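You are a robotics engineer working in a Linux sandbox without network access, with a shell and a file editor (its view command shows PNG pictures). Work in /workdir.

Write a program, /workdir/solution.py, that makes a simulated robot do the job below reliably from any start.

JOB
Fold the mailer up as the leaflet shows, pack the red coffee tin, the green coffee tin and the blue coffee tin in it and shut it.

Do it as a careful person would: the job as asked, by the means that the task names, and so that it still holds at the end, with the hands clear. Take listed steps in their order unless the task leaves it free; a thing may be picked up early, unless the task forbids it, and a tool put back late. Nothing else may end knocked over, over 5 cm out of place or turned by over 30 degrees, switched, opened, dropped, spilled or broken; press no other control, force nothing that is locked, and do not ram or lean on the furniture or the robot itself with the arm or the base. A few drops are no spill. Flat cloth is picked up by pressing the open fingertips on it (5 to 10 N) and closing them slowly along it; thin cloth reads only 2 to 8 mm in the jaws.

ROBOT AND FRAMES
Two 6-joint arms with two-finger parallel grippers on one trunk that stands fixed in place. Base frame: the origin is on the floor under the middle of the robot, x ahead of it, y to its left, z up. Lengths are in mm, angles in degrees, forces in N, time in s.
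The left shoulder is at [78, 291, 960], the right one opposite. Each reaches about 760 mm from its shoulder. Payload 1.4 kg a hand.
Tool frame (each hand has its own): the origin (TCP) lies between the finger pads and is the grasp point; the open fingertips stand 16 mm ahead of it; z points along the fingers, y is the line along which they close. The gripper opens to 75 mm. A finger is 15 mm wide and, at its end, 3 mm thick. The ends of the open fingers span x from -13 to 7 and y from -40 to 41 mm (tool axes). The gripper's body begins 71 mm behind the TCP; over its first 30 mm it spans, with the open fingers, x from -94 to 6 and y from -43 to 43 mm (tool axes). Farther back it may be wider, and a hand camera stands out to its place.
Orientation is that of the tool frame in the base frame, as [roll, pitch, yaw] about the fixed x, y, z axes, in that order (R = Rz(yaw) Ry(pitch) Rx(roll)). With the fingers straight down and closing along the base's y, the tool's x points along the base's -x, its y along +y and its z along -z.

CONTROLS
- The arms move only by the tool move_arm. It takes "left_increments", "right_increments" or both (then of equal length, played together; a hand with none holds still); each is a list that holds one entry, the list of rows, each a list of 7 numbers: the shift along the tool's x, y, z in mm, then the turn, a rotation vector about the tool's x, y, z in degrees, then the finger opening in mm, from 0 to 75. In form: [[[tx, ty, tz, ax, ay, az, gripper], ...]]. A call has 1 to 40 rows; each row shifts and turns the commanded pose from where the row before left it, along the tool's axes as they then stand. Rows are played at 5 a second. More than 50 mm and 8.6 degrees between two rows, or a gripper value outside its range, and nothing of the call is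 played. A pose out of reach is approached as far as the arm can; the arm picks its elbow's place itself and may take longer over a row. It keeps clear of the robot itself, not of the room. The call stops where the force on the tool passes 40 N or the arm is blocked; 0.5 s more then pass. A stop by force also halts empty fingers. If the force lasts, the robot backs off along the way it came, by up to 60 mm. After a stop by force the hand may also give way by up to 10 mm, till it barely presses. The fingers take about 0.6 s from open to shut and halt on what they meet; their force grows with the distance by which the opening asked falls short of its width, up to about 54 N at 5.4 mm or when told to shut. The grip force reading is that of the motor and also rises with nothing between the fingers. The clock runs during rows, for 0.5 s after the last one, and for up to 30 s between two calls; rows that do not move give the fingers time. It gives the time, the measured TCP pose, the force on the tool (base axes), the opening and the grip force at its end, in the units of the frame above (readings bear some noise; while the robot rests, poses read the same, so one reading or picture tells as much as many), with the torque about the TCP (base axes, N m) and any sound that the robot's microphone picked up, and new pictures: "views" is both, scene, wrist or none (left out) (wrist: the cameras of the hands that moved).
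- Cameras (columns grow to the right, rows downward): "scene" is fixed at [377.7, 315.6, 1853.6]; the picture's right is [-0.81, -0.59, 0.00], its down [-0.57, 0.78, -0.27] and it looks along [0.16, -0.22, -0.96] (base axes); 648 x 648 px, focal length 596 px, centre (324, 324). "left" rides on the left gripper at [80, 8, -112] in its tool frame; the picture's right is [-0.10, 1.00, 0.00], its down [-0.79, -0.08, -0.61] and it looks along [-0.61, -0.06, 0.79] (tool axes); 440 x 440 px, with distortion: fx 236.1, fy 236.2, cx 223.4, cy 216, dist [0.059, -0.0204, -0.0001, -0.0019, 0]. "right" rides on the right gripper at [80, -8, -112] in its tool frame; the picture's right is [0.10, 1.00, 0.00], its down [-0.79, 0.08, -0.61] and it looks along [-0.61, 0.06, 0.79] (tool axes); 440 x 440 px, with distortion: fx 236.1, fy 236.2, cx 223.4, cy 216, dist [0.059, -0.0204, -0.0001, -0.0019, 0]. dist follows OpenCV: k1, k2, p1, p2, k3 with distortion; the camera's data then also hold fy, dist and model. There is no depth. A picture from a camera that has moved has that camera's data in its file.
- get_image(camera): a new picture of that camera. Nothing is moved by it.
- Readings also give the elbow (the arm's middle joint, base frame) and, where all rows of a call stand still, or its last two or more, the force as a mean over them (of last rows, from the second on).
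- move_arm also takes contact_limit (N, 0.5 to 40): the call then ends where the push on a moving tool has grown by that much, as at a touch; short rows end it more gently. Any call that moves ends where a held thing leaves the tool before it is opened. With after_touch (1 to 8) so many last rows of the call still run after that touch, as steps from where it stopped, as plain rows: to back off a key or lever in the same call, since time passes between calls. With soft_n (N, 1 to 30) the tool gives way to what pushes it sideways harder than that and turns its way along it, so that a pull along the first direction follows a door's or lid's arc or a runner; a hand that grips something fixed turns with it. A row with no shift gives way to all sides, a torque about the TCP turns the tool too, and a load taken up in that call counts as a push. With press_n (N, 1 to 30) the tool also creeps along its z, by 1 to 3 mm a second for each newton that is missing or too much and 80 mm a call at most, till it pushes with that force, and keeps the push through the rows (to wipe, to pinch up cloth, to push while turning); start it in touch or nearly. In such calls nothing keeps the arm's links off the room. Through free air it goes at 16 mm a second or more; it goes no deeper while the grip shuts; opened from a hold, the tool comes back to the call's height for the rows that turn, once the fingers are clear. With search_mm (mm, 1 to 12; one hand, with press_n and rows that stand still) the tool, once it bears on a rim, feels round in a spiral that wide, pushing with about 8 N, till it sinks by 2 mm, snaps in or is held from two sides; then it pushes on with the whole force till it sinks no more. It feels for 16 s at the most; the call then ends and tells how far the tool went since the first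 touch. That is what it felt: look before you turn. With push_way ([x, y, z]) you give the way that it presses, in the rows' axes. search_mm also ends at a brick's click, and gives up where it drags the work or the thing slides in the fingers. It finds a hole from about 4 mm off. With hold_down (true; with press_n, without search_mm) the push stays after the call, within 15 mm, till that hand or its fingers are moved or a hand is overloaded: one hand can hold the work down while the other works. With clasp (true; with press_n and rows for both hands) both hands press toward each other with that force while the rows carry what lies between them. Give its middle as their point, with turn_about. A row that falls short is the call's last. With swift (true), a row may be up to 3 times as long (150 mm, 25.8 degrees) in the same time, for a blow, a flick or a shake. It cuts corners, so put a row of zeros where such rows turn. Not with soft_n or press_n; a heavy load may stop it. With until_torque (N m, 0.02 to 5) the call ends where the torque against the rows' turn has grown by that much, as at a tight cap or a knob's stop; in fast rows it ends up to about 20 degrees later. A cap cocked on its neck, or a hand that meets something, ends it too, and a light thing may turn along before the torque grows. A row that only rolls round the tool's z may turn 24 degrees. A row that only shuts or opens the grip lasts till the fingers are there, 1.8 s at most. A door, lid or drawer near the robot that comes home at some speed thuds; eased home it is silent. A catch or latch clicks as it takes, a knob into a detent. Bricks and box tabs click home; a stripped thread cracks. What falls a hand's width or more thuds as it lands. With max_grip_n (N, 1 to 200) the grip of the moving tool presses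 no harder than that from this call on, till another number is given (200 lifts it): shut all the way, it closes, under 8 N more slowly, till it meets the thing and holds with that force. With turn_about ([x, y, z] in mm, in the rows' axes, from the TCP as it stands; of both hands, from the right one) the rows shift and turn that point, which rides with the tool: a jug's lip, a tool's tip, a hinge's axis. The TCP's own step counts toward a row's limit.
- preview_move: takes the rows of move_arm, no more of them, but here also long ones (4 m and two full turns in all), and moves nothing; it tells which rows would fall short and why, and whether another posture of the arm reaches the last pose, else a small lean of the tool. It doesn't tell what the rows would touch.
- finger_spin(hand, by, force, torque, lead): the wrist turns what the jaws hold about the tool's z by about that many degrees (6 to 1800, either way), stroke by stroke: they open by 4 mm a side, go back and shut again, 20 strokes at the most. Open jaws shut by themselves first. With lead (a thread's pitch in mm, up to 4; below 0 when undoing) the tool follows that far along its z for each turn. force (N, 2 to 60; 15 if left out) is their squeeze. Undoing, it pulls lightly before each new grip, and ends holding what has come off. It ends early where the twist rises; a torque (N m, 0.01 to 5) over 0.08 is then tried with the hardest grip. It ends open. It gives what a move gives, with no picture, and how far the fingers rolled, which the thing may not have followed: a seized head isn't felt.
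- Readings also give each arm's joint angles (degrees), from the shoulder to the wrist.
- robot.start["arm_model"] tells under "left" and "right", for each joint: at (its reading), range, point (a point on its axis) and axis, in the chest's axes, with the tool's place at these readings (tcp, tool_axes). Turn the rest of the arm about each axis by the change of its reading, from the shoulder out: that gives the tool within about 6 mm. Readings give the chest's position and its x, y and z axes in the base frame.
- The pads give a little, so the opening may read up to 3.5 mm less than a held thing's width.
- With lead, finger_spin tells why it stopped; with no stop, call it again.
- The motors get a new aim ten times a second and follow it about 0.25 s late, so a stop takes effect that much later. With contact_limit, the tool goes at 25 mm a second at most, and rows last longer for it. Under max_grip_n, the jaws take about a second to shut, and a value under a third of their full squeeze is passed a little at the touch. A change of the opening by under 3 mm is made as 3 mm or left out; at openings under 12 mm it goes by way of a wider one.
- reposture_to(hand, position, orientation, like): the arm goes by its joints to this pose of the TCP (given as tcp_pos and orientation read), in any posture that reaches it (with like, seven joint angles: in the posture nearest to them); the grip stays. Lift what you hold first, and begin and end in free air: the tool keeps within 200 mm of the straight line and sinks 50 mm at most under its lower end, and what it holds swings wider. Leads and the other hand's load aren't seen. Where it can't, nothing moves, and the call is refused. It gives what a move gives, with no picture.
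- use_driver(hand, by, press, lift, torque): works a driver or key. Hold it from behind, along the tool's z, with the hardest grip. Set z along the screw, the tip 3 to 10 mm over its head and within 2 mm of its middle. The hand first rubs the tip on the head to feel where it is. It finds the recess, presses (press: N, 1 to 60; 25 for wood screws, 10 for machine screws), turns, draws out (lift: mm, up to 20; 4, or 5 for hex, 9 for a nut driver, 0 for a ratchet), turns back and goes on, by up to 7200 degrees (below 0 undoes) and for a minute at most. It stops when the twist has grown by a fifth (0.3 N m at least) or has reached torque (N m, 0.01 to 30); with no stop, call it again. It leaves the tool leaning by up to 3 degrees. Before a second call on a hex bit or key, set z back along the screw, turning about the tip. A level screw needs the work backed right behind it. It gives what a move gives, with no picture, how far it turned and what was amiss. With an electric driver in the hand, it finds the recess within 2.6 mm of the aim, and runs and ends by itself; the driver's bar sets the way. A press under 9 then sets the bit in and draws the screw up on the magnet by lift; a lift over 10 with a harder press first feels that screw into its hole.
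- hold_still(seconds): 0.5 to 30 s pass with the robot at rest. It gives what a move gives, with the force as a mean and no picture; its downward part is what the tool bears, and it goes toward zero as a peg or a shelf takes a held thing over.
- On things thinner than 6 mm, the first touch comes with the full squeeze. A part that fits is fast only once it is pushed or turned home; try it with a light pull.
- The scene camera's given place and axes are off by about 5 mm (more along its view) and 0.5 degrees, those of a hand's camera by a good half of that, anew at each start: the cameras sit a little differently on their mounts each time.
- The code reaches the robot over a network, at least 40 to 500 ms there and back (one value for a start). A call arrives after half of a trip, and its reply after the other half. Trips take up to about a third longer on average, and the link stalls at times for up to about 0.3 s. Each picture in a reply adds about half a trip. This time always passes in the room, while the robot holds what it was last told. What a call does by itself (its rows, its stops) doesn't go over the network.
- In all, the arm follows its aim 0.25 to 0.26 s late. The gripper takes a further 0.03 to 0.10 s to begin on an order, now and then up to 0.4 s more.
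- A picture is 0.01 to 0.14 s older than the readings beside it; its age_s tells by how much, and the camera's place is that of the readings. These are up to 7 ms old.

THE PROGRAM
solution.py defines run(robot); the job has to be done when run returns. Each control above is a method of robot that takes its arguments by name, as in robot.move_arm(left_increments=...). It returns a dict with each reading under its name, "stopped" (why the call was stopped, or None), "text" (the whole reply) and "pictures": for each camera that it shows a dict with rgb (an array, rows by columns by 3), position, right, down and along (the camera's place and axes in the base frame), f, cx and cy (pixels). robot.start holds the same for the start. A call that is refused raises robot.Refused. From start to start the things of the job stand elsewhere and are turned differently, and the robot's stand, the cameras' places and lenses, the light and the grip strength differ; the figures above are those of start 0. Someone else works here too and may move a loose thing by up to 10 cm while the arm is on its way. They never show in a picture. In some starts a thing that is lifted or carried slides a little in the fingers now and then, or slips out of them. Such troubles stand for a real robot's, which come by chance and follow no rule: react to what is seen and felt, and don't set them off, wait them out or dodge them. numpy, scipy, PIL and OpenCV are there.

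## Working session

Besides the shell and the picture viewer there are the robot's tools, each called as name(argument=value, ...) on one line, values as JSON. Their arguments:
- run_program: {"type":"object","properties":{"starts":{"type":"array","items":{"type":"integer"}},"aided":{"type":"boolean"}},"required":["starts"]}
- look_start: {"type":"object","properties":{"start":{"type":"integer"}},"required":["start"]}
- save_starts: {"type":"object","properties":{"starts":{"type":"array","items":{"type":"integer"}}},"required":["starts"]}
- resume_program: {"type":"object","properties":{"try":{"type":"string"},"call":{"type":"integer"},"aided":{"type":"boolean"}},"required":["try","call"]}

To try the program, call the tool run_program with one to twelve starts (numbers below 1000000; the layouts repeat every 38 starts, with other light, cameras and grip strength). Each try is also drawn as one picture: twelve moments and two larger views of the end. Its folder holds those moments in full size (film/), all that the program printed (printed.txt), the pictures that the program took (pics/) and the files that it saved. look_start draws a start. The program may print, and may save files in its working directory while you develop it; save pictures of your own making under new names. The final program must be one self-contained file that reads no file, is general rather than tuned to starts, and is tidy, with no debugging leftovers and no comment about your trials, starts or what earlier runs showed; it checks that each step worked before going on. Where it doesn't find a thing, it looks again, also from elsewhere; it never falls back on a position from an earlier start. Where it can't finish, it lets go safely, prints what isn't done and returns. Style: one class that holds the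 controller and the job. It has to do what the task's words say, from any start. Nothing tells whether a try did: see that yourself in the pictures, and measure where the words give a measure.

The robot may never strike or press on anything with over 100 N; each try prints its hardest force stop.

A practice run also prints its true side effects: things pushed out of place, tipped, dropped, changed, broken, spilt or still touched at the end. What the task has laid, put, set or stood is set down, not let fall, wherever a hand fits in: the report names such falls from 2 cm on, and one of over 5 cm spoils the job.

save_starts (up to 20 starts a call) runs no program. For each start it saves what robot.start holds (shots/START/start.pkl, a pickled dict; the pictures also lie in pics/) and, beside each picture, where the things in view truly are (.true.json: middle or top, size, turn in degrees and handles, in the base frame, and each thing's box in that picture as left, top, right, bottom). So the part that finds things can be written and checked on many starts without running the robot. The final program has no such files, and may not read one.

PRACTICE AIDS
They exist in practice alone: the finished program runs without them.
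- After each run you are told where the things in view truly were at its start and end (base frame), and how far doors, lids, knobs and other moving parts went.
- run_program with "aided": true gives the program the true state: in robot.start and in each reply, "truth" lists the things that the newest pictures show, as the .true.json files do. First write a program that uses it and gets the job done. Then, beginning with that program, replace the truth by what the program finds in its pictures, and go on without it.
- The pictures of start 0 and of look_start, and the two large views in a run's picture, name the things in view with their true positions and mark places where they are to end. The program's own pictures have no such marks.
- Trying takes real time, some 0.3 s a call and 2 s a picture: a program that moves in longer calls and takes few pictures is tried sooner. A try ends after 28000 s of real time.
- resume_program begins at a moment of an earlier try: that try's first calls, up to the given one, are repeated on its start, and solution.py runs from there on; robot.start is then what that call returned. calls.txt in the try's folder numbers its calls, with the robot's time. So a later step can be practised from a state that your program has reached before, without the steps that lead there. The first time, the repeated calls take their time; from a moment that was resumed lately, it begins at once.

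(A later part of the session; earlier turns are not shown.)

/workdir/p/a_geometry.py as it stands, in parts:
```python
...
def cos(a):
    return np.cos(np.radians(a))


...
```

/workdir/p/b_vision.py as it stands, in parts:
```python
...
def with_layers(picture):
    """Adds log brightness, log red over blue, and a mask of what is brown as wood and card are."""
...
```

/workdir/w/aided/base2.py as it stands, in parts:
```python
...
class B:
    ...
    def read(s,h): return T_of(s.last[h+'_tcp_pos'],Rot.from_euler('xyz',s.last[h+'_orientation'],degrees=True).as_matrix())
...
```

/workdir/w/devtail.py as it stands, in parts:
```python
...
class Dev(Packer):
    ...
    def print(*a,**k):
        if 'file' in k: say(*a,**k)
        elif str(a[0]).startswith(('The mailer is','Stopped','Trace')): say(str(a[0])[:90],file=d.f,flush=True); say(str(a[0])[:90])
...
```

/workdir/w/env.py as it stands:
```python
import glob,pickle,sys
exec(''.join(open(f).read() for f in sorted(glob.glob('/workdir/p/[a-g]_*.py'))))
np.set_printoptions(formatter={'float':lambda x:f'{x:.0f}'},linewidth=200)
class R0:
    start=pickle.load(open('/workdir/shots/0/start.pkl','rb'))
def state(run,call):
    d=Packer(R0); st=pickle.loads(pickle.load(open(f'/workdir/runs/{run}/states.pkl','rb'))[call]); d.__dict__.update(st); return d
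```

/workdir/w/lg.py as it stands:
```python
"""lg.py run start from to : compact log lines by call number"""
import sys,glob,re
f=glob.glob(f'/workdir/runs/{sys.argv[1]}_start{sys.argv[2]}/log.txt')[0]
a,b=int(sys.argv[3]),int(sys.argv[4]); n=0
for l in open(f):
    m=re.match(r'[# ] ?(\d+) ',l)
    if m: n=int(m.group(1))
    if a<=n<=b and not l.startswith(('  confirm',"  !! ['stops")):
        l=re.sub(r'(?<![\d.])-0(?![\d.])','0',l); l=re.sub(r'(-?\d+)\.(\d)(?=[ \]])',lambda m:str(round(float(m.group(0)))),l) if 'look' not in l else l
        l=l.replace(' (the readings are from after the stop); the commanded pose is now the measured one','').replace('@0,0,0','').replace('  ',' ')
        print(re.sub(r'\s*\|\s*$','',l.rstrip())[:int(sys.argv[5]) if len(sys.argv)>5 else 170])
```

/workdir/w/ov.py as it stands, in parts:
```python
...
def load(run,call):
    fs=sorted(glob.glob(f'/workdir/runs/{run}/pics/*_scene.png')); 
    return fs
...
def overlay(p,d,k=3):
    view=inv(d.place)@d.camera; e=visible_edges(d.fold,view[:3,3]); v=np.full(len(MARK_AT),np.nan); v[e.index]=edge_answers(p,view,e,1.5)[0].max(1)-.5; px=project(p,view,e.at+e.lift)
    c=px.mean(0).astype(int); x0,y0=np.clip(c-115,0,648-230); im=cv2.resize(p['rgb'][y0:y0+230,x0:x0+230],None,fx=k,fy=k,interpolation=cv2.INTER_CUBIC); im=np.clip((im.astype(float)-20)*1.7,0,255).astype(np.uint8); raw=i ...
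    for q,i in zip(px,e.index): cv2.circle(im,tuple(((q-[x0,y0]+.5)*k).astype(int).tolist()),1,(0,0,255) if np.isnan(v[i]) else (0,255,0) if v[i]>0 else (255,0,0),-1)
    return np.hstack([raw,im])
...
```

```bash
cd /workdir && for s in 2 3 5 7 9 12 13 14; do echo "-- $s"; grep -A4 "== raise the front" runs/054_start$s/log.txt | grep "pin:6" | cut -c1-110; done; for s in 0 2 5 7 9 12 13 14; do grep -A5 "== raise the front" runs/053_start$s/log.txt | grep "pin:6" | cut -c1-110; done
```

```text
-- 2
-- 3
 149 pin:6 l [-55 21 0.8] e [-0.5 -0.5 -2.2] F [0.1 1.4 26] w0  | @0,2,0
 176 pin:6 l [-57 18 0.3] e [-2.0 -3.6 -2.7] F [1.5 2.3 23] w0  | @-0,1,1
-- 5
 185 pin:6 l [-57 21 1.1] e [-2.1 -0.7 -1.9] F [3.0 5.2 17] w0  | @0,1,0
-- 7
 145 pin:6 l [-55 22 -0.3] e [-0.0 0.3 -3.3] F [1.3 1.4 22] w0  | @1,1,0
 163 pin:6 l [-56 20 -0.3] e [-0.6 -2.0 -3.3] F [1.9 1.9 21] w0  | @0,0,0
-- 9
 161 pin:6 l [-59 21 -0.7] e [-4.5 -0.7 -3.7] F [1.2 2.4 20] w0  | @-0,-0,0
 188 pin:6 l [-53 14 2.3] e [2.3 -7.8 -0.7] F [2.9 2.5 20] w0  | @0,0,-1 BW=80
-- 12
-- 13
 133 pin:6 l [-53 21 2.0] e [2.3 -1.1 -1.0] F [2.1 0.2 23] w0  | @1,3,-1
 151 pin:6 l [-56 18 0.6] e [-1.0 -3.9 -2.4] F [0.4 0.1 30] w0  | @1,2,-1
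-- 14
 152 pin:6 l [-60 20 1.6] e [-4.9 -1.9 -1.4] F [1.3 2.1 19] w0  | @0,0,0
 153 pin:6 l [-56 19 -0.0] e [-1.1 -3.0 -3.0] F [0.7 1.7 22] w0  | @1,-1,0
 140 pin:6 l [-53 22 2.8] e [1.9 0.4 -0.2] F [1.4 2.7 18] w0  | @2,0,-0
 171 pin:6 l [-56 20 0.7] e [-1.1 -2.2 -2.3] F [1.6 2.0 22] w0  | @1,-1,0
 130 pin:6 l [-54 19 1.3] e [0.8 -3.3 -1.7] F [1.5 3.5 21] w0  | @-0,1,0
 157 pin:6 l [-57 21 2.9] e [-2.0 -1.3 -0.1] F [1.6 2.3 19] w0  | @0,1,-0
```

```bash
cd /workdir && for s in 13 7 5 0; do echo "-- 053 $s"; grep -A12 -m1 "== raise the front" runs/053_start$s/log.txt | grep "raise_front:1[5-9]" | cut -c1-120; done; for s in 2 12 14; do echo "-- 054 $s"; grep -A16 -m1 "== raise the front" runs/054_start$s/log.txt | grep "raise_front:1[5-9]\|pin:6" | cut -c1-120; done; diff <(sed -n '/def raise_front/,/def fold_ear/p' w/p_bak8/g_steps.py) <(sed -n '/def raise_front/,/def fold_ear/p' p/g_steps.py)
```

```text
-- 053 13
 134 raise_front:15 r [76 -26 44] e [1.3 7.9 3.9] F [2.1 -4.8 3.0] w0  | @-1,7,3 FW=127
 135 raise_front:18 r [76 -19 36] e [1.3 8.2 3.4] F [1.8 -7.1 9.0] w0  | @-1,7,3 FW=139 LFE=-9 RFE=-9
 136 raise_front:18 r [76 -14 29] e [0.5 8.1 3.6] F [0.6 -5.8 17] w0  | @-1,7,3 FW=149 LFE=-33 RFE=-33
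 137 raise_front:18 r [74 -8.8 19] e [-0.7 11 0.6] F [-1.1 -4.4 20] w0  | @-1,7,3 FW=161 LFE=-77 RFE=-77
 138 raise_front:19 r [76 -99 115] e [0.9 2.5 0.3] F [-0.6 1.1 -1.3] w0  | @-1,7,3 FW=88 LFE=-38 RFE=-38
-- 053 7
-- 053 5
 144 raise_front:15 r [78 -32 40] e [2.9 2.5 0.6] F [2.5 -5.1 3.1] w0  | @1,5,3 FW=131
 145 raise_front:18 r [78 -26 34] e [3.3 0.7 1.5] F [2.5 -7.9 10.0] w0  | @1,5,3 FW=141 LFE=-12 RFE=-12
 146 raise_front:18 r [78 -21 25] e [2.6 1.0 0.1] F [1.6 -7.9 19] w0  | @1,5,3 FW=152 LFE=-44 RFE=-44
 147 raise_front:18 r [76 -18 17] e [1.4 2.0 -1.3] F [-0.4 -6.3 25] w0  | @1,5,3 FW=162 LFE=-79 RFE=-79
 148 raise_front:19 r [77 -102 113] e [1.5 -0.7 -1.7] F [-1.8 0.5 -1.0] w0  | @1,5,3 FW=90 LFE=-39 RFE=-39
-- 053 0
 157 raise_front:15 r [79 -31 40] e [3.7 3.3 0.4] F [-0.1 -2.1 3.8] w0  | @0,3,2 FW=131
 158 raise_front:18 r [79 -25 34] e [3.8 2.3 1.4] F [2.1 -7.1 9.4] w0  | @0,3,2 FW=141 LFE=-12 RFE=-12
 159 raise_front:18 r [78 -19 26] e [3.4 2.9 0.8] F [0.7 -7.1 18] w0  | @0,3,2 FW=151 LFE=-42 RFE=-42
 160 raise_front:18 r [78 -15 17] e [2.5 4.3 -1.4] F [-0.3 -6.1 23] w0  | @0,3,2 FW=162 LFE=-79 RFE=-79
 161 raise_front:19 r [74 -102 114] e [-0.7 -0.2 -0.7] F [0.9 -1.1 -2.2] w0  | @0,3,2 FW=90 LFE=-39 RFE=-39
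-- 054 2
-- 054 12
-- 054 14
 152 pin:6 l [-60 20 1.6] e [-4.9 -1.9 -1.4] F [1.3 2.1 19] w0  | @0,0,0
 155 raise_front:15 r [75 -109 30] e [-0.3 8.9 4.5] F [-1.1 -2.2 -3.0] w0  | @-1,2,1 FW=43
 156 raise_front:16 r [74 -31 42] e [-1.1 2.9 2.2] F [1.5 -5.2 2.1] w0  | @1,3,2 FW=131
 157 raise_front:19 r [74 -25 35] e [-0.8 2.0 3.0] F [1.3 -6.6 9.1] w0  | @1,3,2 FW=141 LFE=-12 RFE=-12
 158 raise_front:19 r [73 -20 26] e [-1.5 2.5 1.4] F [0.7 -7.5 19] w0  | @1,3,2 FW=152 LFE=-47 RFE=-47
 159 raise_front:19 r [72 -16 19] e [-2.6 3.8 0.2] F [-0.6 -5.9 24] w0  | @1,3,2 FW=162 LFE=-79 RFE=-79
 169 pin:6 l [-43 2.3 2.3] e [-3.2 -2.7 -0.7] F [0.8 -0.2 18] w0  | @0,2,0
9c9,10
<         self.pin('left', [(-55, -5, 110), (-55, 20, 40), (-55, 22, 3)], along_jaws('left', 27, 16), 25)
---
>         self.pin('left', [(-55, -5, 110), (-55, 20, 40), (-55, 22, 3)],
>                  along_jaws('left', 27, np.interp(self.fold['back'], [88, 94], [16, 23])), 25)
```

```bash
cd /workdir && for s in 0 2 5 7 9 12 13 14; do echo "-- 053 $s"; awk '/== raise the front/{f=1;n=0} f&&n<14{print;n++}' runs/053_start$s/log.txt | grep "pin:[56]\|!!\|raise_front:15\|look" | cut -c1-130; done
```

```text
-- 053 0
 152 pin:5 l [-55 28 16] e [-0.3 6.1 2.2] F [0.1 -2.6 1.4] w0  | @1,-1,0 BW=86
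 153 pin:6 l [-56 19 -0.0] e [-1.1 -3.0 -3.0] F [0.7 1.7 22] w0  | @1,-1,0
 157 raise_front:15 r [79 -31 40] e [3.7 3.3 0.4] F [-0.1 -2.1 3.8] w0  | @0,3,2 FW=131
# 165 look t=479 [393 209 -76] moved [0.5 2.9 2.0] agree 0.58/257 | @-0,0,0 WRONG RBE:-13/-34 cpu 5
-- 053 2
-- 053 5
 139 pin:5 l [-51 24 16] e [4.0 2.1 1.6] F [-0.6 -2.2 2.6] w0  | @2,0,-0 BW=89
 140 pin:6 l [-53 22 2.8] e [1.9 0.4 -0.2] F [1.4 2.7 18] w0  | @2,0,-0
 144 raise_front:15 r [78 -32 40] e [2.9 2.5 0.6] F [2.5 -5.1 3.1] w0  | @1,5,3 FW=131
# 152 look t=477 [411 176 -74] moved [0.8 4.0 2.1] agree 0.66/197 | @-0,0,0 WRONG RBE:-25/-35 BW:96/89 cpu 4
-- 053 7
  !! check: stopped in row 4 (left hand): the arm was blocked (forearm on something outside); the commanded pose is now the measur
 160 pin:5 l [-54 16 62] e [0.0 0.0 0.0] F [-0.5 0.2 -0.6] w0  | @1,-1,0
  !! ['stops so far: 2, the hardest at 42 N', 'stopped in row 4 (left hand): the arm was blocked (forearm on something outside); t
# 166 look t=519 [391 145 -82] moved [0.1 -0.1 0.1] agree 0.72/276 | @1,-1,0 WRONG L:-5/2 cpu 2
 170 pin:5 l [-54 23 16] e [1.2 0.6 1.6] F [0.8 1.8 0.5] w0  | @1,-1,0 BW=88
 171 pin:6 l [-56 20 0.7] e [-1.1 -2.2 -2.3] F [1.6 2.0 22] w0  | @1,-1,0
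 175 raise_front:15 r [77 -31 42] e [1.9 3.8 1.8] F [1.2 -5.0 2.8] w0  | @2,6,5 FW=127
# 183 look t=575 [398 145 -78] moved [0.9 6.5 4.2] agree 0.58/213 | @1,-1,1 WRONG LBE:-43/-35 L:-5/1 cpu 4
-- 053 9
-- 053 12
# 157 look t=485 [342 103 -74] moved [4.4 -16 2.6] agree 0.67/162 | @-1,0,0 WRONG RBE:-31/-36 cpu 2
  !! check: out of reach
  !! ['right hand out of reach, approached as far as the arm can: row 23 (row 23: the arm would meet the other arm; short by 10.0 
# 189 look t=585 [410 142 -84] moved [0.1 0.0 0.0] agree 0.77/355 | @-1,-0,-0,tilt1  cpu 2
  !! check: out of reach
  !! ['right hand out of reach, approached as far as the arm can: row 23 (row 23: the arm would meet the other arm; short by 11.0 
# 195 look t=603 [410 142 -84] moved [0.1 -0.0 0.0] agree 0.78/352 | @-1,-0,-0,tilt1  cpu 2
  !! check: out of reach
  !! ['right hand out of reach, approached as far as the arm can: row 23 (row 23: the arm would meet the other arm; short by 10.0 
# 201 look t=620 [410 142 -84] moved [-0.1 0.0 -0.0] agree 0.76/359 | @-1,-0,-0,tilt1  cpu 2
  !! check: out of reach
  !! ['right hand out of reach, approached as far as the arm can: row 23 (row 23: the arm would meet the other arm; short by 11.0 
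# 207 look t=637 [410 142 -84] moved [0.0 -0.0 0.0] agree 0.76/357 | @-1,-0,-0,tilt1  cpu 2
  !! check: out of reach
  !! ['right hand out of reach, approached as far as the arm can: row 23 (row 23: the arm would meet the other arm; short by 11.0 
# 213 look t=654 [410 142 -84] moved [0.0 -0.0 -0.0] agree 0.78/355 | @-1,-0,-0,tilt1  cpu 2
  !! check: out of reach
  !! ['right hand out of reach, approached as far as the arm can: row 23 (row 23: the arm would meet the other arm; short by 10.0 
# 219 look t=671 [410 142 -84] moved [0.0 0.0 -0.0] agree 0.78/356 | @-1,-0,-0,tilt1  cpu 2
-- 053 13
 129 pin:5 l [-54 23 13] e [0.9 1.1 -0.7] F [0.3 -1.1 1.9] w0  | @-0,1,0 BW=90
 130 pin:6 l [-54 19 1.3] e [0.8 -3.3 -1.7] F [1.5 3.5 21] w0  | @-0,1,0
 134 raise_front:15 r [76 -26 44] e [1.3 7.9 3.9] F [2.1 -4.8 3.0] w0  | @-1,7,3 FW=127
# 142 look t=426 [387 141 -72] moved [0.2 5.4 3.3] agree 0.57/199 | @0,2,-0 WRONG RBE:-5/-34 cpu 4
-- 053 14
 156 pin:5 l [-57 23 16] e [-1.7 0.6 1.7] F [1.7 -0.9 1.6] w0  | @0,1,-0 BW=88
 157 pin:6 l [-57 21 2.9] e [-2.0 -1.3 -0.1] F [1.6 2.3 19] w0  | @0,1,-0
 161 raise_front:15 r [77 -29 42] e [2.3 5.1 2.0] F [0.3 -4.8 3.8] w0  | @-0,4,2 FW=131
# 169 look t=501 [404 129 -79] moved [0.0 2.8 2.1] agree 0.55/217 | @0,2,-0 WRONG RBE:-6/-34 cpu 4
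```

```bash
cd /workdir && python3 w/lg.py 054 5 348 400 150
```

```text
# 350 look t=1015 [385 -0.2 -95] moved [-1.1 -0.7 -0.3] agree 0.65/169 | @1,1,0 cpu 1
== lock the left side
 354 pin:5 r [34 7 15] e [-1 2 1] F [0 0 1] w0 | @1,1,0
 355 pin:6 r [33 3 3] e [-2 -2 0] F [-2 2 22] w0 | @1,1,0
 357 flatten_wing:7 l [-142 82 133] e [-4 -3 -2] F [0 -3 -1] w0 | @1,1,0 BW=86 L=-5 LWG=-16
 358 flatten_wing:8 l [-161 6 134] e [0 1 -1] F [0 3 0] w0 | @1,1,0 BW=88 L=-1 LWG=-3
 360 roll_side:48 l [-249 -22 5] e [0 0 2] F [0 0 1] w0 | @1,1,0
 361 roll_side:49 l [-237 -24 4] e [1 -2 1] F [-2 -2 0] w0 | @1,1,0
 362 roll_side:50 l [-210 -23 59] e [3 -1 2] F [-1 3 -2] w0 | @1,0,0 LIW=29 LOW=16 LWT=8
 363 roll_side:52 l [-112 -24 82] e [2 -2 2] F [-1 3 -2] w0 | @1,0,0 LFE=89 LIW=23 LOW=86 LWT=5
 364 roll_side:62 l [-92 -24 77] e [2 -2 4] F [-2 -1 8] w33 | @1,0,0 LBE=90 LIW=51 LOW=90 LWT=23
 366 go:35 l [-90 -22 59] e [-1 0 -2] F [0 0 5] w31 | @4,2,0 LIW=88 LOW=86 LWT=45
 366 roll_side:63 l [-90 -22 59] e [-1 0 -2] F [0 0 5] w31 | @4,2,0
 367 roll_side:64 l [-81 -20 26] e [3 2 -1] F [0 -4 3] w24 | @4,2,0 LIW=116 LOW=89
 368 roll_side:65 l [-104 -21 25] e [1 0 -5] F [1 0 0] w8 | @1,1,0 LIW=123 LWT=56
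 369 roll_side:69 l [-104 -21 25] e [1 1 -4] F [0 0 0] w8 | @1,1,0 LIW=122 LWT=58
 370 roll_side:72 l [-105 -24 23] e [0 -2 -7] F [2 3 15] w8 | @1,0,0
 371 roll_side:72 l [-106 -24 22] e [-1 -3 -8] F [2 3 19] w8 | @1,0,0 LIW=120 LWT=59
 372 roll_side:73 l [-105 -23 24] e [0 -1 -2] F [0 0 3] w8 | @1,0,0
 373 roll_side:78 l [-65 -24 57] e [-4 -2 -7] F [0 3 -2] w54 | @1,0,0 LBE=88 LIW=82 LOW=77 LWT=38
 374 roll_side:58 l [-98 -22 66] e [-2 0 -6] F [-2 -1 2] w49 | @1,0,0 LIW=75 LWT=36
 375 roll_side:59 l [-96 -25 63] e [0 -3 1] F [-5 -1 28] w50 | @1,0,0 LBE=91 LFE=91 LIW=90 LWT=31
 376 roll_side:60 l [-90 -21 60] e [-1 1 0] F [-3 1 8] w32 | @5,2,1 LBE=96 LFE=89 LIW=111 LOW=82 LWT=13
 378 go:35 l [-82 -19 30] e [2 3 3] F [0 -1 1] w24 | @3,2,1 LBE=90 LIW=119 LOW=89 LWT=40
 378 roll_side:64 l [-82 -19 30] e [2 3 3] F [0 -1 1] w24 | @3,2,1
 379 roll_side:65 l [-106 -20 29] e [0 1 -1] F [0 0 -2] w8 | @-1,0,0 LIW=124 LWT=55
 380 roll_side:69 l [-106 -21 29] e [-1 1 -1] F [0 0 -2] w8 | @-2,0,0 BW=89 LIW=122 LWT=58
 381 roll_side:72 l [-107 -24 27] e [-2 -2 -3] F [0 0 18] w8 | @-2,-3,0
 382 roll_side:72 l [-109 -25 26] e [-4 -4 -4] F [1 2 21] w8 | @-2,-3,0 LIW=120 LWT=59
 383 roll_side:73 l [-107 -22 27] e [-2 0 1] F [-2 -4 2] w8 | @-2,-2,0
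 384 roll_side:78 l [-64 -23 63] e [-3 -1 -2] F [0 -3 0] w54 | @9,-2,1 LIW=82 LOW=71 LWT=37
 385 roll_side:58 l [-97 -21 71] e [-1 1 -1] F [-1 0 1] w48 | @21,0,2 LBE=87 LIW=75 LOW=51 LWT=33
 386 roll_side:59 l [-97 -24 63] e [-1 -2 1] F [-6 0 26] w50 | @22,1,2 LBE=88 LIW=81 LOW=48 LWT=41
 388 go:35 l [-90 -20 63] e [-1 2 3] F [-4 -1 8] w32 | @31,5,3 LIW=90 LOW=51 LWT=30
 388 roll_side:60 l [-90 -20 63] e [-1 2 3] F [-4 -1 8] w32 | @31,5,3
 !! check: stopped in row 7 (left hand): the force on the tool passed its limit at 50 N
 389 roll_side:64 l [-56 -3 64] e [0 0 0] F [-5 0 9] w26 | @67,10,-3 LBE=96 LFE=96 LIW=97 LOW=55 LWT=22
 390 let_go:11 l [-88 -27 143] e [-2 -4 -7] F [-1 -1 -2] w46 | @67,10,-3 LBE=87 LFE=88 LIW=72 LOW=52 LWT=25
 391 let_go:11 r [61 -3 97] e [-2 0 0] F [-3 2 -1] w0 | @67,10,-3
# 395 look t=1140 [390 -68 -97] moved [67 12 -2.2] agree 0.68/152 0.62/152 0.64/154 0.58/135 | @1,-2,0 WRONG LFE:102/88 LIW:48/72 LWT:50/25 TF:8/0 cpu
== lock the left side
 399 pin:5 r [34 6 16] e [-1 0 2] F [0 -2 2] w0 | @1,-2,0
 400 pin:6 r [34 3 3] e [-1 -2 0] F [-2 2 18] w0 | @1,-2,0
```

```bash
cd /workdir && cat > w/rolls.py <<'E'
import sys,re,glob
for run in sys.argv[1:]:
  for f in sorted(glob.glob(f'/workdir/runs/{run}_start*/log.txt'),key=lambda f:int(re.search(r'start(\d+)',f).group(1))):
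    st=re.search(r'start(\d+)',f).group(1); L=open(f).read().split('\n== ')
    for S,side in(('R','right'),('L','left')):
        out=[]; cur={}
        first=True
        for blk in L:
            name=blk.split('\n')[0]
            for l in blk.split('\n')[1:]:
                ch={k:int(v) for k,v in re.findall(rf' {S}(IW|WT|OW)=(-?\d+)',l)}; cur.update(ch)
                if name==f'lift the {side} inner edge':
                    if 'lift_edge' in l and ch.get('IW',0)+ch.get('WT',0)>30: out.append(f"lift w{re.search(r' w(\d+)',l).group(1)} {cur.get('WT',0)}/{cur.get('IW',0)} :")
                if name==f'lock the {side} side' and first and ('roll_side' in l or 'go:' in l) and ch and ('WT' in ch or 'IW' in ch):
                    out.append(f"{cur.get('WT',0)}/{cur.get('IW',0)}"+('c' if 'click' in l else ''))
            if name==f'lock the {side} side': first=False
        if len(out)>1: print(run,st,S,*out[:12])
E
python3 w/rolls.py 053 054
```

```text
053 0 R lift w57 0/41 : 10/33 7/27 27/47 78/44 97/60 94/69 72/101 72/107 80/100c
053 0 L lift w59 0/42 : 8/30 8/27 43/43 85/37 99/61 97/65 70/105 72/109 81/100c
053 5 R lift w56 0/41 : 10/33 7/26 27/43 86/36 98/63 95/68 72/108 80/100c
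053 5 L lift w61 2/42 : 8/29 42/45 80/40 99/60 93/69 72/108 80/100c
053 7 R lift w57 0/42 : 8/30 8/28 20/53 22/98 19/137 44/129 56/123 60/120 37/83 29/92 8/115
053 7 L lift w57 0/42 : 8/32 8/29 24/70 19/81 15/76 9/45
053 13 R lift w56 0/42 : 9/33 8/30 25/50 51/58 99/58 96/66 74/107 80/100c
053 13 L lift w58 0/42 : 8/29 8/26 52/42 91/35 99/60 99/63 71/103 74/106 80/100c
053 14 R lift w56 0/42 : 0/15 8/32 7/28 34/45 68/46 99/60 99/62 71/103 75/105 80/100c
053 14 L lift w58 0/41 : 9/30 7/26 51/40 88/34 99/59 98/64 73/99 71/109 80/100c
054 2 R lift w62 3/38 : 9/30 5/23 28/43 83/38 99/60 97/64 74/98 70/110 80/100c
054 2 L lift w62 4/38 : 8/29 4/21 35/39 94/31 98/62 73/98 73/107 80/100c
054 3 R lift w62 6/36 : 9/28 5/20 25/38 98/28 98/61 96/66 70/111 80/100c
054 3 L lift w61 3/39 : 9/30 4/20 47/39 98/32 99/60 99/63 77/93 72/108 78/103 80/100c
054 5 R lift w63 9/32 : 9/28 5/19 33/36 96/28 98/63 94/69 69/109 80/100c
054 5 L lift w62 2/41 : 8/29 5/23 23/51 45/88 45/116 56/123 58/122 59/120 38/82 36/75 31/90
054 7 R lift w62 7/35 : 9/27 -8/-16 33/1 47/1 36/1 23/1
054 7 L lift w61 2/41 : 8/31 4/22 38/49 88/44 93/70 91/72 69/110 73/108 79/101 79/99
054 9 R lift w62 3/40 : 8/30 4/21 33/42 95/36 98/62 91/72 71/109 80/100c
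054 9 L lift w61 2/40 : 8/30 4/21 41/42 96/32 98/62 95/68 71/109 80/100c
054 12 R lift w59 0/39 : 7/28 5/22 21/44 28/100 24/134 45/128 57/122 60/119 37/82 34/73 41/82
054 13 R lift w62 3/38 : 8/28 5/21 28/38 91/33 98/63 95/67 70/110 80/100c
054 13 L lift w57 0/40 : 8/29 4/22 41/43 98/33 98/61 94/69 69/109 72/109 80/100c
054 14 R lift w62 6/36 : 11/32 -8/-16 48/18 98/16 98/60 98/62 73/99 69/110 80/100c
054 14 L lift w62 2/39 : 7/27 5/22 20/61 18/113 22/135 46/128 59/120 61/120 36/81 36/76 73/52
```

```bash
cd /workdir && cat > w/rolls2.py <<'E'
import sys,re,glob,numpy as np
sin=lambda a:np.sin(np.radians(a)); cos=lambda a:np.cos(np.radians(a))
for run in sys.argv[1:]:
  for f in sorted(glob.glob(f'/workdir/runs/{run}_start*/log.txt'),key=lambda f:int(re.search(r'start(\d+)',f).group(1))):
    st=re.search(r'start(\d+)',f).group(1); L=open(f).read().split('\n== ')
    for S,side,s in(('R','right',1),('L','left',-1)):
        out=[]; cur={}; dx=0
        for blk in L:
            name=blk.split('\n')[0]
            for l in blk.split('\n')[1:]:
                ch={k:int(v) for k,v in re.findall(rf' {S}(IW|WT|OW)=(-?\d+)',l)}; cur.update(ch)
                m=re.search(r'@(-?\d+),',l)
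                if m: dx=int(m.group(1))
                m=re.search(r'roll_side:\d+ . \[(.*?)\] e \[(.*?)\] F \[(.*?)\]',l)
                if name==f'lock the {side} side' and m and cur.get('OW',0)>80 and len(out)<3:
                    p,e,F=(np.array(g.split(),float) for g in m.groups()); x=s*(p[0]-dx); z=p[2]
                    ow,wt,iw=cur['OW'],cur.get('WT',0),cur['IW']
                    h=np.array([108.3+63.1*cos(ow)+6.8*cos(ow+wt),1.5+63.1*sin(ow)+6.8*sin(ow+wt)]); u=np.array([cos(ow+wt+iw),sin(ow+wt+iw)]); d=np.array([x,z])-h
                    out.append(f"{wt:3d}/{iw:3d} r{d@u:3.0f} n{d@[u[1],-u[0]]:3.0f} F{s*F[0]:3.0f},{F[2]:3.0f} |")
            if name==f'lock the {side} side': break
        if out: print(run,f'{st:>2}',S,*out)
E
python3 w/rolls2.py 053 054; python3 w/lg.py 054 7 262 270 150
```

```text
053  0 R   7/ 27 r 32 n  3 F  2,  2 |  27/ 47 r 15 n  3 F  7, 10 |  78/ 44 r 11 n  2 F  3,  7 |
053  0 L   8/ 27 r 28 n  5 F  1, -0 |  43/ 43 r 13 n  4 F  5,  9 |  85/ 37 r 11 n  3 F  2,  6 |
053  5 R   7/ 26 r 29 n  3 F  1,  1 |  27/ 43 r 17 n  2 F  3,  9 |  86/ 36 r 11 n  2 F -0,  7 |
053  5 L  42/ 45 r 12 n  2 F  2,  5 |  80/ 40 r 12 n  1 F  2,  5 |  99/ 60 r 38 n  3 F  1,  4 |
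053  7 R  20/ 53 r 17 n  4 F  2,  9 |  22/ 98 r 15 n  3 F  1,  7 |  19/137 r 46 n  4 F -2,  2 |
053  7 L   8/ 29 r 28 n  6 F  2, -0 |  24/ 70 r 12 n  3 F  5,  8 |  19/ 81 r 14 n  2 F 16, 21 |
053 13 R  25/ 50 r 15 n  1 F  4,  8 |  51/ 58 r 13 n  0 F  2,  7 |  99/ 58 r 38 n  4 F  1,  3 |
053 13 L   8/ 26 r 27 n  5 F  2,  2 |  52/ 42 r 12 n  4 F  5,  8 |  91/ 35 r 11 n  3 F  1,  5 |
053 14 R   7/ 28 r 28 n  7 F  2,  0 |  34/ 45 r 15 n  4 F  3,  9 |  68/ 46 r 10 n  3 F  3,  8 |
053 14 L   7/ 26 r 29 n  4 F  3, -1 |  51/ 40 r 13 n  1 F  3,  6 |  88/ 34 r 12 n  2 F  2,  6 |
054  2 R   5/ 23 r 11 n  6 F  1, -0 |  28/ 43 r 12 n  3 F  4,  9 |  83/ 38 r 11 n -1 F  1,  6 |
054  2 L   4/ 21 r 10 n  3 F  2, -1 |  35/ 39 r 15 n  3 F  1,  9 |  94/ 31 r 12 n  2 F -0,  2 |
054  3 R   5/ 20 r  8 n  3 F  1, -0 |  25/ 38 r 16 n  1 F  0,  9 |  98/ 28 r 13 n  0 F -1,  5 |
054  3 L   4/ 20 r  8 n  5 F  1, -1 |  47/ 39 r 12 n  3 F  4,  9 |  98/ 32 r 12 n  2 F  3,  4 |
054  5 R   5/ 19 r 11 n  3 F  1,  2 |  33/ 36 r 14 n  1 F  1,  8 |  96/ 28 r 14 n  2 F -0,  2 |
054  5 L   5/ 23 r 10 n  5 F  1, -2 |  23/ 51 r 14 n  2 F  2,  8 |  45/ 88 r 18 n  1 F -0,  5 |
054  7 R  -8/-16 r  0 n  4 F 11,  2 |  33/  1 r -1 n  3 F 16, 16 |  47/  1 r -0 n  1 F 23, 21 |
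054  7 L   4/ 22 r  7 n  8 F  4, -1 |  38/ 49 r  8 n  3 F  5,  9 |  88/ 44 r 11 n -1 F  0,  3 |
054  9 R   4/ 21 r 12 n  5 F  1, -1 |  33/ 42 r 14 n  7 F  0,  7 |  95/ 36 r 10 n  6 F  1,  3 |
054  9 L   4/ 21 r  8 n  3 F  2, -1 |  41/ 42 r 11 n  1 F  5,  7 |  96/ 32 r 13 n  0 F  1,  2 |
054 12 R   5/ 22 r 12 n  2 F  1, -0 |  21/ 44 r 19 n  4 F  0,  8 |  28/100 r 17 n  6 F  0,  6 |
054 13 R   5/ 21 r 11 n  3 F  1,  0 |  28/ 38 r 15 n  4 F -1,  6 |  91/ 33 r 11 n  3 F  1,  5 |
054 13 L   4/ 22 r  7 n  3 F  3,  0 |  41/ 43 r 12 n  3 F  3,  7 |  98/ 33 r 13 n  3 F  5, 11 |
054 14 R  -8/-16 r  2 n  3 F 10, -2 |  48/ 18 r 14 n  6 F -1,  7 |  98/ 16 r  9 n  6 F  1,  3 |
054 14 L   5/ 22 r 11 n  4 F  1, -0 |  20/ 61 r 13 n  2 F  4,  9 |  18/113 r 21 n  0 F -1,  5 |
 263 pin:5 l [-53 5 12] e [-3 0 -2] F [0 0 2] w0 | @0,-1,1
 264 pin:6 l [-53 1 0] e [-3 -4 -3] F [0 -2 22] w0 | @0,-1,1
 265 roll_side:48 r [250 -22 2] e [2 0 -2] F [0 -1 1] w0 | @0,-1,1
 266 roll_side:49 r [238 -22 3] e [0 0 -1] F [3 -1 1] w0 | @0,-1,1
 267 roll_side:50 r [214 -21 55] e [0 1 -2] F [2 -1 0] w0 | @0,-1,1 RIW=27 ROW=14 RWT=9
 268 roll_side:52 r [123 -24 68] e [9 -2 -12] F [11 1 2] w0 | @-1,-1,1 RIW=-16 ROW=81 RWG=3 RWT=-8
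 269 roll_side:62 r [99 -25 71] e [5 -3 -2] F [16 -2 16] w32 | @-7,0,0 BW=84 RBE=102 RFE=125 RIW=1 ROW=91 RWT=33
 270 roll_side:63 r [92 -23 70] e [2 -1 9] F [23 -5 21] w32 | @-11,2,0 RBE=105 RFE=138 RWT=47
 !! check: stopped in row 4 (right hand): the force on the tool passed its limit at 44 N
```

```bash
cd /workdir && python3 w/lg.py 054 2 338 505 230 | grep -v "pack:\(12\|13\|19\|20\|21\|23\)\|fold_wing\|pin:" | cut -c1-230 | head -75
```

```text
 338 pack:25 r [205 -23 103] e [1 1 1] F [0 2 -1] w68 | @1,-9,-1
# 340 look t=1056 [383 6.9 -98] moved [-0.8 -8.6 -0.7] agree 0.61/107 | @1,0,0 WRONG LWG:-11/-3 L:12/-1 cpu 1
#  tins {'blue': array([597, -254, 787]), 'green': array([585, -162, 787])} {'red': array([-61, -13])} [(array([-59, -11, 21]), 0), (array([143, 225, 28]), 0), (array([234, 254, 28]), 0)]
== pack the green tin
 plan right lean 20 [139 224 36] [212 2 24] room 20 20
 tin offset [7 1 0] seen [146 225 47] [array([-59, -11, 21]), array([143, 225, 28]), array([234, 254, 28])]
 345 pack:16 r [145 225 99] e [0 -2 -2] F [0 -2 -2] w53 | @1,0,0
 346 pack:17 r [208 4 85] e [-3 0 0] F [0 3 0] w53 | @10,-35,-22 BW=91 L=3 RWG=3
 349 pack:24 r [210 4 10] e [0 0 0] F [0 -1 1] w68 | @9,-36,-23
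 350 pack:25 r [208 4 73] e [-2 1 -2] F [0 1 -2] w68 | @8,-41,-25
# 352 look t=1087 [343 7.1 -121] moved [5.4 -40 -23] agree 0.52/125 | @2,0,-3 WRONG LWG:-11/-3 L:11/1 cpu 1
#  tins {'blue': array([597, -254, 787]), 'green': array([357, -196, 777])} {'red': array([-60, -10])} [(array([-58, -9.4, 21]), 0), (array([170, 118, 18]), 0), (array([97, 359, 28]), 0)]
== pack the green tin
 plan right lean 0 [167 117 26] [59 -14 28] room 18 9
 !! check: the green tin is not where it was
 355 let_go:11 l [-337 -337 302] e [-1 -1 0] F [1 0 -1] w34 | @2,0,-3
 356 let_go:11 r [164 113 179] e [-2 0 -2] F [0 0 -1] w75 | @2,0,-3
# 358 look t=1102 [346 4.9 -123] moved [0.3 3.8 -2.2] agree 0.76/158 | @2,-4,0 WRONG LWG:-10/-3 L:11/1 TF:-6/0 cpu 1
#  tins {'blue': array([597, -254, 787]), 'green': array([439, -208, 777])} {'red': array([-60, -16])} [(array([-57, -15, 21]), 0), (array([130, 197, 18]), 0), (array([83, 359, 28]), 0)]
== pack the green tin
 plan right lean 0 [128 195 26] [59 -14 28] room 26 9
 tin offset [6 2 0] seen [133 197 37] [array([-57, -15, 21]), array([130, 197, 18]), array([83, 359, 28])]
 363 pack:16 r [134 194 90] e [-1 -1 -2] F [0 0 -3] w54 | @2,-4,0
 364 pack:17 r [59 -15 89] e [-3 -1 0] F [1 0 1] w54 | @-88,-102,-49 RWG=-1
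 367 pack:24 r [60 -15 14] e [-1 -1 0] F [0 0 0] w68 | @-93,-108,-50 L=3
 368 pack:25 r [209 -27 100] e [-4 -2 -1] F [-3 0 -1] w68 | @-94,-108,-50
# 374 look t=1140 [303 146 -168] moved [-95 -113 -45] agree 0.24/19 0.50/113 0.43/90 | @-3,4,-6 L=1 WRONG LWG:-10/-3 TF:-6/0 cpu 3
#  tins {'blue': array([597, -254, 787]), 'green': array([303, -34, 777])} {'red': array([-64, -12])} [(array([-62, -12, 21]), 0), (array([39, 175, 18]), 0), (array([-205, 460, 28]), 0)]
== pack the green tin
 plan right lean 0 [38 176 25] [59 -14 28] room 22 8
 !! check: out of reach
 376 travel:2 r [139 143 119] e [0 0 0] F [2 2 0] w75 | @-17,6,-2 L=3
 !! ["right hand out of reach, approached as far as the arm can: row 4 (row 4: the arm would meet the robot's body; short by 11 mm and 0 degrees)"]
 377 let_go:11 l [-30 -235 301] e [-1 -1 0] F [-2 0 1] w34 | @-18,5,-2
 378 let_go:11 r [139 143 216] e [0 0 -2] F [1 1 -2] w75 | @-18,2,-4 L=1
# 382 look t=1161 [321 148 -171] moved [-18 1.5 -3.0] agree 0.75/169 | @-1,0,-1 WRONG TF:-6/0 cpu 1
#  tins {'blue': array([597, -254, 787]), 'green': array([303, -34, 777])} {'red': array([-59, -22])} [(array([-58, -20, 21]), 0), (array([47, 176, 18]), 0), (array([-211, 448, 28]), 0)]
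== pack the green tin
 plan right lean 5 [47 177 25] [59 -14 28] room 25 6
 !! check: out of reach
 384 travel:2 r [153 148 119] e [0 0 0] F [3 2 1] w75 | @-1,0,-1
 !! ["right hand out of reach, approached as far as the arm can: row 4 (row 4: the arm would meet the robot's body; short by 21 mm and 0 degrees)"]
 385 let_go:11 l [40 -331 300] e [-1 -1 -1] F [-1 0 0] w34 | @-1,0,-1
 386 let_go:11 r [157 149 218] e [0 -1 0] F [0 1 -2] w75 | @-1,0,-1
# 390 look t=1181 [321 148 -171] moved [-0.1 0.1 0.1] agree 0.76/170 | @-1,0,-1 WRONG TF:-7/0 cpu 1
#  tins {'blue': array([597, -254, 787]), 'green': array([303, -34, 777])} {'red': array([-59, -22])} [(array([-57, -20, 21]), 0), (array([48, 176, 18]), 0), (array([-211, 449, 28]), 0)]
== pack the green tin
 plan right lean 5 [47 177 25] [59 -14 28] room 25 6
 tin offset [1 2 0] seen [48 179 37] [array([-151, -15, 22]), array([48, 176, 18]), array([-211, 449, 28])]
 !! check: stopped in row 4 (right hand): the force on the tool passed its limit at 40 N
 394 let_go:11 l [42 -330 300] e [1 -2 -2] F [-1 0 0] w34 | @-98,3,-1
 395 let_go:11 r [44 152 179] e [3 4 -6] F [0 0 -2] w75 | @-98,3,-1 L=1
# 399 look t=1205 [418 161 -171] moved [-98 2.5 -0.2] agree 0.76/154 | @0,1,-1 WRONG L:6/1 TF:-7/0 cpu 1
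#  tins {'blue': array([597, -254, 787]), 'green': array([303, -34, 777])} {'red': array([-57, -19])} [(array([-55, -19, 21]), 0), (array([145, 174, 18]), 0), (array([-114, 446, 28]), 0)]
== pack the green tin
 station [400 100 -80]
 403 slide:14 r [45 -66 47] e [0 0 2] F [0 0 1] w30 | @0,1,-1
 404 slide:15 r [46 -65 45] e [1 1 0] F [1 2 0] w3
 405 slide:16 r [95 106 43] e [2 2 -2] F [2 1 0] w3 | @29,56,90,tilt1
 406 slide:18 r [93 105 103] e [0 1 -2] F [0 0 -2] w30 | @28,56,90
# 408 look t=1238 [398 101 -81] moved [-1.8 -2.1 -0.7] agree 0.57/116 | @0,1,0 WRONG L:8/0 TF:-7/0 cpu 1
#  tins {'blue': array([597, -254, 787]), 'green': array([303, -34, 777])} {'red': array([-56, -23])} [(array([-56, -20, 21]), 0), (array([117, -116, 18]), 0), (array([390, 142, 28]), 0)]
 plan right lean 5 [119 -115 26] [59 -14 28] room 14 4
 tin offset [0 -3 0] seen [118 -118 37] [array([-56, -20, 21]), array([117, -116, 18]), array([390, 142, 28])]
 413 pack:16 r [118 -120 90] e [-1 0 -2] F [1 0 -2] w54 | @0,1,0
 414 pack:17 r [58 -17 90] e [-2 -3 2] F [3 -4 1] w54 | @0,1,0
 417 pack:24 r [59 -14 15] e [-2 0 2] F [2 -3 1] w68 | @1,-2,0
 418 pack:25 r [212 -28 100] e [0 -3 -1] F [-2 3 0] w68 | @1,-2,0
# 420 look t=1274 [395 101 -81] moved [0.1 -2.4 -0.2] agree 0.60/114 | WRONG L:12/-2 TF:-7/0 cpu 1
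#  tins {'blue': array([597, -254, 787])} {'red': array([-56, -22]), 'green': array([57, -17])} [(array([-55, -20, 21]), 0), (array([57, -15, 21]), 0), (array([389, 146, 28]), 0)]
== pack the blue tin
 plan right lean 20 [382 143 36] [206 -44 25] room 23 22
 tin offset [8 3 0] seen [391 146 47] [array([-55, -20, 21]), array([57, -15, 21]), array([389, 146, 28])]
 425 pack:16 r [390 147 100] e [0 -2 -2] F [0 -1 -2] w53
 426 pack:17 r [206 -42 85] e [1 -1 -1] F [-1 2 -1] w53
```

```bash
cd /workdir && python3 w/lg.py 054 2 426 510 200 | grep -v "pack:\(12\|13\|19\|20\|21\|23\)\|fold_wing\|pin:" | cut -c1-200 | head -50; grep "confirm" runs/054_start2/log.txt | tail -3
```

```text
 426 pack:17 r [206 -42 85] e [1 -1 -1] F [-1 2 -1] w53
 429 pack:24 r [204 -43 11] e [0 -2 0] F [0 1 0] w68
 430 pack:25 r [204 -44 74] e [-1 -2 -1] F [0 0 -2] w68
# 432 look t=1304 [399 102 -81] moved [0.1 4.2 -0.0] agree 0.52/104 | @0,-4,0 WRONG L:15/-2 TF:-7/0 cpu 1
#  tins {'blue': array([386, -102, 777])} {'red': array([-57, -26]), 'green': array([57, -21])} [(array([-55, -24, 21]), 0), (array([57, -19, 21]), 0), (array([202, -47, 18]), 0)]
== pack the blue tin
 plan right lean 5 [199 -45 26] [249 37 25] room 12 23
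 tin offset [6 -4 0] seen [205 -49 37] [array([-55, -24, 21]), array([57, -19, 21]), array([202, -47, 18])]
 437 pack:16 r [205 -52 90] e [0 -1 -2] F [0 -1 -2] w54 | @0,-4,0
 438 pack:17 r [250 34 86] e [0 -1 1] F [2 -6 0] w54 | @1,-2,1 RWG=-1
 441 pack:24 r [249 33 12] e [0 -2 2] F [0 -3 1] w68 | @1,-2,1
 442 pack:25 r [249 34 74] e [0 -1 -1] F [0 0 -2] w68 | @1,-2,1
# 444 look t=1335 [392 100 -82] moved [0.6 -7.3 -1.1] agree 0.51/101 | @0,6,3 WRONG L:12/-2 TF:-7/0 cpu 1
#  tins {'blue': array([474, -133, 777])} {'red': array([-57, -18]), 'green': array([57, -10])} [(array([-54, -17, 21]), 0), (array([57, -9.0, 21]), 0), (array([245, 48, 18]), 0)]
== pack the blue tin
 plan right lean 0 [241 49 26] [237 -41 25] room 22 25
 tin offset [6 0 0] seen [248 49 37] [array([-54, -17, 21]), array([57, -9.0, 21]), array([245, 48, 18])]
 449 pack:16 r [247 43 89] e [-1 -3 -2] F [-1 -1 -1] w53 | @0,6,3
 450 pack:17 r [237 -44 85] e [-1 -1 0] F [-2 4 -2] w53 | @0,6,3
 453 pack:24 r [237 -44 11] e [0 -1 0] F [0 0 1] w68 | @0,6,3
 454 pack:25 r [238 -45 75] e [0 -2 0] F [0 0 -1] w68 | @0,6,3
# 456 look t=1366 [401 101 -80] moved [-0.1 9.0 1.9] agree 0.51/101 | @0,-4,1 WRONG L:15/-2 TF:-7/0 cpu 1
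#  tins {'blue': array([386, -134, 777])} {'red': array([-57, -26]), 'green': array([57, -21])} [(array([-55, -24, 21]), 0), (array([56, -20, 21]), 0), (array([231, -56, 18]), 0)]
== pack the blue tin
 plan right lean 0 [229 -55 26] [249 31 25] room 20 22
 tin offset [5 -4 0] seen [234 -59 37] [array([-55, -24, 21]), array([56, -20, 21]), array([231, -56, 18])]
 461 pack:16 r [235 -62 91] e [-1 0 -1] F [-1 0 -1] w53 | @0,-4,1
 462 pack:17 r [250 28 86] e [0 0 0] F [1 -6 -1] w53 | @0,-4,1
 465 pack:24 r [250 29 13] e [0 0 2] F [0 0 0] w68 | @0,-4,1
 466 pack:25 r [248 29 76] e [-2 0 0] F [0 -1 -1] w68 | @0,-4,1
# 470 look t=1398 [397 100 -80] moved [-0.1 -4.5 0.3] agree 0.46/89 0.57/136 | @0,1,0 WRONG TF:-7/0 cpu 2
#  tins {'blue': array([475, -133, 777])} {'red': array([-57, -21]), 'green': array([57, -17])} [(array([-55, -19, 21]), 0), (array([56, -16, 21]), 0), (array([246, 36, 18]), 0)]
== pack the blue tin
 plan right lean 35 [243 36 26] [3 7 28] room 21 8
 tin offset [5 -4 0] seen [249 32 37] [array([-55, -19, 21]), array([56, -16, 21]), array([246, 36, 18])]
 475 pack:16 r [247 38 92] e [0 0 -1] F [0 -1 -1] w54 | @0,1,0
 476 pack:17 r [-4 9 91] e [-1 1 1] F [3 -3 -1] w54 | @0,1,0
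 479 pack:24 r [-4 8 18] e [-1 0 3] F [0 -1 2] w68 | @0,1,0
 480 pack:25 r [202 -23 104] e [-2 1 1] F [-1 1 -2] w68 | @0,1,0
# 482 look t=1436 [397 100 -80] moved [-0.0 0.2 0.1] agree 0.60/135 | @0,1,0 WRONG TF:-7/0 cpu 1
#  tins {} {'red': array([-57, -21]), 'blue': array([-1.6, 8]), 'green': array([57, -17])} [(array([-55, -19, 21]), 0), (array([56, -16, 21]), 0), (array([-2.9, 7.4, 21]), 0)]
== fold the left wing
# 497 look t=1490 [397 100 -80] moved [0.1 -0.3 -0.0] agree 0.63/132 0.58/124 0.59/125 0.59/125 | @0,1,0 WRONG TF:-7/0 cpu 1
== fold the right wing
 !! check: the mailer has been moved
 501 let_go:11 r [168 65 254] e [-1 -1 1] F [-1 4 1] w50 | @0,1,0
# 503 look t=1510 [397 100 -80] moved [-0.2 0.2 0.2] agree 0.63/135 | @0,1,0 WRONG TF:-7/0 cpu 1
== fold the right wing
 !! check: the mailer has been moved
 507 let_go:11 r [169 63 250] e [-2 0 -1] F [0 2 1] w50 | @0,1,0
  confirm @0,1,0
  confirm @0,1,0
  confirm @0,1,-0
```

```bash
cd /workdir && cat w/ov.py; ls runs/054_start2/pics | sed -n '95,140p' | tr '\n' ' '
```

```text
"""ov.py run call [key=angle..] : overlay of the state at a look on its picture"""
exec(open('/workdir/w/env.py').read())
import json,os
from PIL import Image
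def load(run,call):
    fs=sorted(glob.glob(f'/workdir/runs/{run}/pics/*_scene.png')); 
    return fs
def pic(f):
    j=json.load(open(f[:-4]+'.json')); p=dict(rgb=np.array(Image.open(f).convert('RGB')),f=j.get('f') or j['focal_px'],cx=j.get('cx',324),cy=j.get('cy',324)); return with_layers(p)
def overlay(p,d,k=3):
    view=inv(d.place)@d.camera; e=visible_edges(d.fold,view[:3,3]); v=np.full(len(MARK_AT),np.nan); v[e.index]=edge_answers(p,view,e,1.5)[0].max(1)-.5; px=project(p,view,e.at+e.lift)
    c=px.mean(0).astype(int); x0,y0=np.clip(c-115,0,648-230); im=cv2.resize(p['rgb'][y0:y0+230,x0:x0+230],None,fx=k,fy=k,interpolation=cv2.INTER_CUBIC); im=np.clip((im.astype(float)-20)*1.7,0,255).astype(np.uint8); raw=im.copy()
    for q,i in zip(px,e.index): cv2.circle(im,tuple(((q-[x0,y0]+.5)*k).astype(int).tolist()),1,(0,0,255) if np.isnan(v[i]) else (0,255,0) if v[i]>0 else (255,0,0),-1)
    return np.hstack([raw,im])
if __name__=='__main__':
    run,call=sys.argv[1],int(sys.argv[2]); d=state(run,call); f=sys.argv[3] if len(sys.argv)>3 else None
    f=f'/workdir/runs/{run}/pics/{f}_scene.png' if f else load(run,call)[-1]
    Image.fromarray(overlay(pic(f),d)).save('/workdir/w/m.png')
193_scene.json 193_scene.png 208_scene.json 208_scene.png 210_scene.json 210_scene.png 216_scene.json 216_scene.png 219_scene.json 219_scene.png 228_scene.json 228_scene.png 231_scene.json 231_scene.png 240_scene.json 240_scene.png 243_scene.json 243_scene.png 252_scene.json 252_scene.png 255_scene.json 255_scene.png 264_scene.json 264_scene.png 267_scene.json 267_scene.png 276_scene.json 276_scene.png 278_scene.json 278_scene.png 284_scene.json 284_scene.png 287_scene.json 287_scene.png 294_scene.json 294_scene.png 297_scene.json 297_scene.png 304_scene.json 304_scene.png 307_scene.json 307_scene.png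 333_scene.json 333_scene.png 336_scene.json 336_scene.png 
```

```bash
cd /workdir && cat w/env.py w/bench.py w/berr.py
```

```text
import glob,pickle,sys
exec(''.join(open(f).read() for f in sorted(glob.glob('/workdir/p/[a-g]_*.py'))))
np.set_printoptions(formatter={'float':lambda x:f'{x:.0f}'},linewidth=200)
class R0:
    start=pickle.load(open('/workdir/shots/0/start.pkl','rb'))
def state(run,call):
    d=Packer(R0); st=pickle.loads(pickle.load(open(f'/workdir/runs/{run}/states.pkl','rb'))[call]); d.__dict__.update(st); return d
"""bench.py [runs..] : replays the looks of runs and compares with truth"""
exec(open('/workdir/w/env.py').read())
from multiprocessing import Pool
cv2.setNumThreads(1)
def long_name(n): return n[7:].replace('outer wall','wall').replace('wall top','top').replace('inner wall','inner').replace('front wall','front').replace('back wall','back').replace('tuck flap','tuck').replace('lid wing','wing')
def short(k): return {'front':'FW','back':'BW','lid':'L','tuck':'TF'}.get(k) or k[0].upper()+{'front ear':'FE','back ear':'BE','wall':'OW','top':'WT','inner':'IW','wing':'WG'}[k.split(' ',1)[1]]
def cases(runs):
    out=[]
    for d in runs:
        seen=set()
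        for n,pic,args,truth,gauge in pickle.load(open(f'{d}/looks.pkl','rb')):
            if n in seen or n-1 in seen or n-2 in seen and 0 or not truth: continue
            seen.add(n)
            M=[gauge@on_table(*t['centre'][:2],t['yaw']) for t in truth if t['name']=='mailer']
            tr={long_name(t['name']):t['now'] for t in truth if 'now' in t and t['name'].startswith('mailer')}
            if M and tr: out.append((d.split('/')[-1],n,pic,args,M[0],tr))
    return out
def one(c):
    run,n,pic,args,M,tr=c
    place,fold,agree,score=fit_mailer(with_layers(pic),*args)
    return run,n,place_of(inv(place)@M),{k:(fold[k],tr[k],k in args[3]) for k in tr},agree
if __name__=='__main__':
    cs=cases(sorted(glob.glob('/workdir/runs/053_start*')))
    print(len(cs))
    with Pool(2) as p: rs=p.map(one,cs)
    pickle.dump(rs,open('/tmp/bench.pkl','wb'))
    e=np.array([r[2] for r in rs]); print('place rms',np.sqrt((e**2).mean(0)).round(2).tolist(),'>3mm',(norm(e[:,:2],axis=1)>3).sum(),'agree<.5',sum(r[4]<.5 for r in rs))
    for k in NAMES[1:]:
        v=np.array([abs(r[3][k][0]-r[3][k][1]) for r in rs if k in r[3] and r[3][k][2]])
        if len(v): print(short(k),len(v),f'med {np.median(v):.1f} >5:{(v>5).sum()} >12:{(v>12).sum()}',end=' | ')
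exec(open('/workdir/w/bench.py').read().split("if __name__")[0])
for run,n,e,tr,ag in pickle.load(open(sys.argv[1] if len(sys.argv)>1 else '/tmp/bench.pkl','rb')):
    w=[f'{short(k)}:{a:.0f}/{b:.0f}' for k,(a,b,d) in tr.items() if d and abs(a-b)>7]
    if w or norm(e[:2])>3 or ag<.55: print(run[9:],n,e,f'{ag:.2f}',*w)
```

```bash
cd /workdir && cat > w/lk.py <<'E'
"""lk.py run call : overlay of the state at a look on that look's own picture"""
exec(open('/workdir/w/ov.py').read().split("if __name__")[0])
run=sys.argv[1]; out=[]
looks=pickle.load(open(f'/workdir/runs/{run}/looks.pkl','rb'))
for call in map(int,sys.argv[2:]):
    d=state(run,call); n,p,*_=[l for l in looks if l[0]<=call][-1]
    out.append(overlay(with_layers(p),d,2 if len(sys.argv)>3 else 3))
Image.fromarray(np.vstack(out)).save('/workdir/w/m.png')
E
python3 w/lk.py 054_start2 456 497; ls runs/054_start2/pics | tail -8 | tr '\n' ' '
```

```text
563_scene.json 563_scene.png 566_scene.json 566_scene.png 569_scene.json 569_scene.png 572_scene.json 572_scene.png 
```

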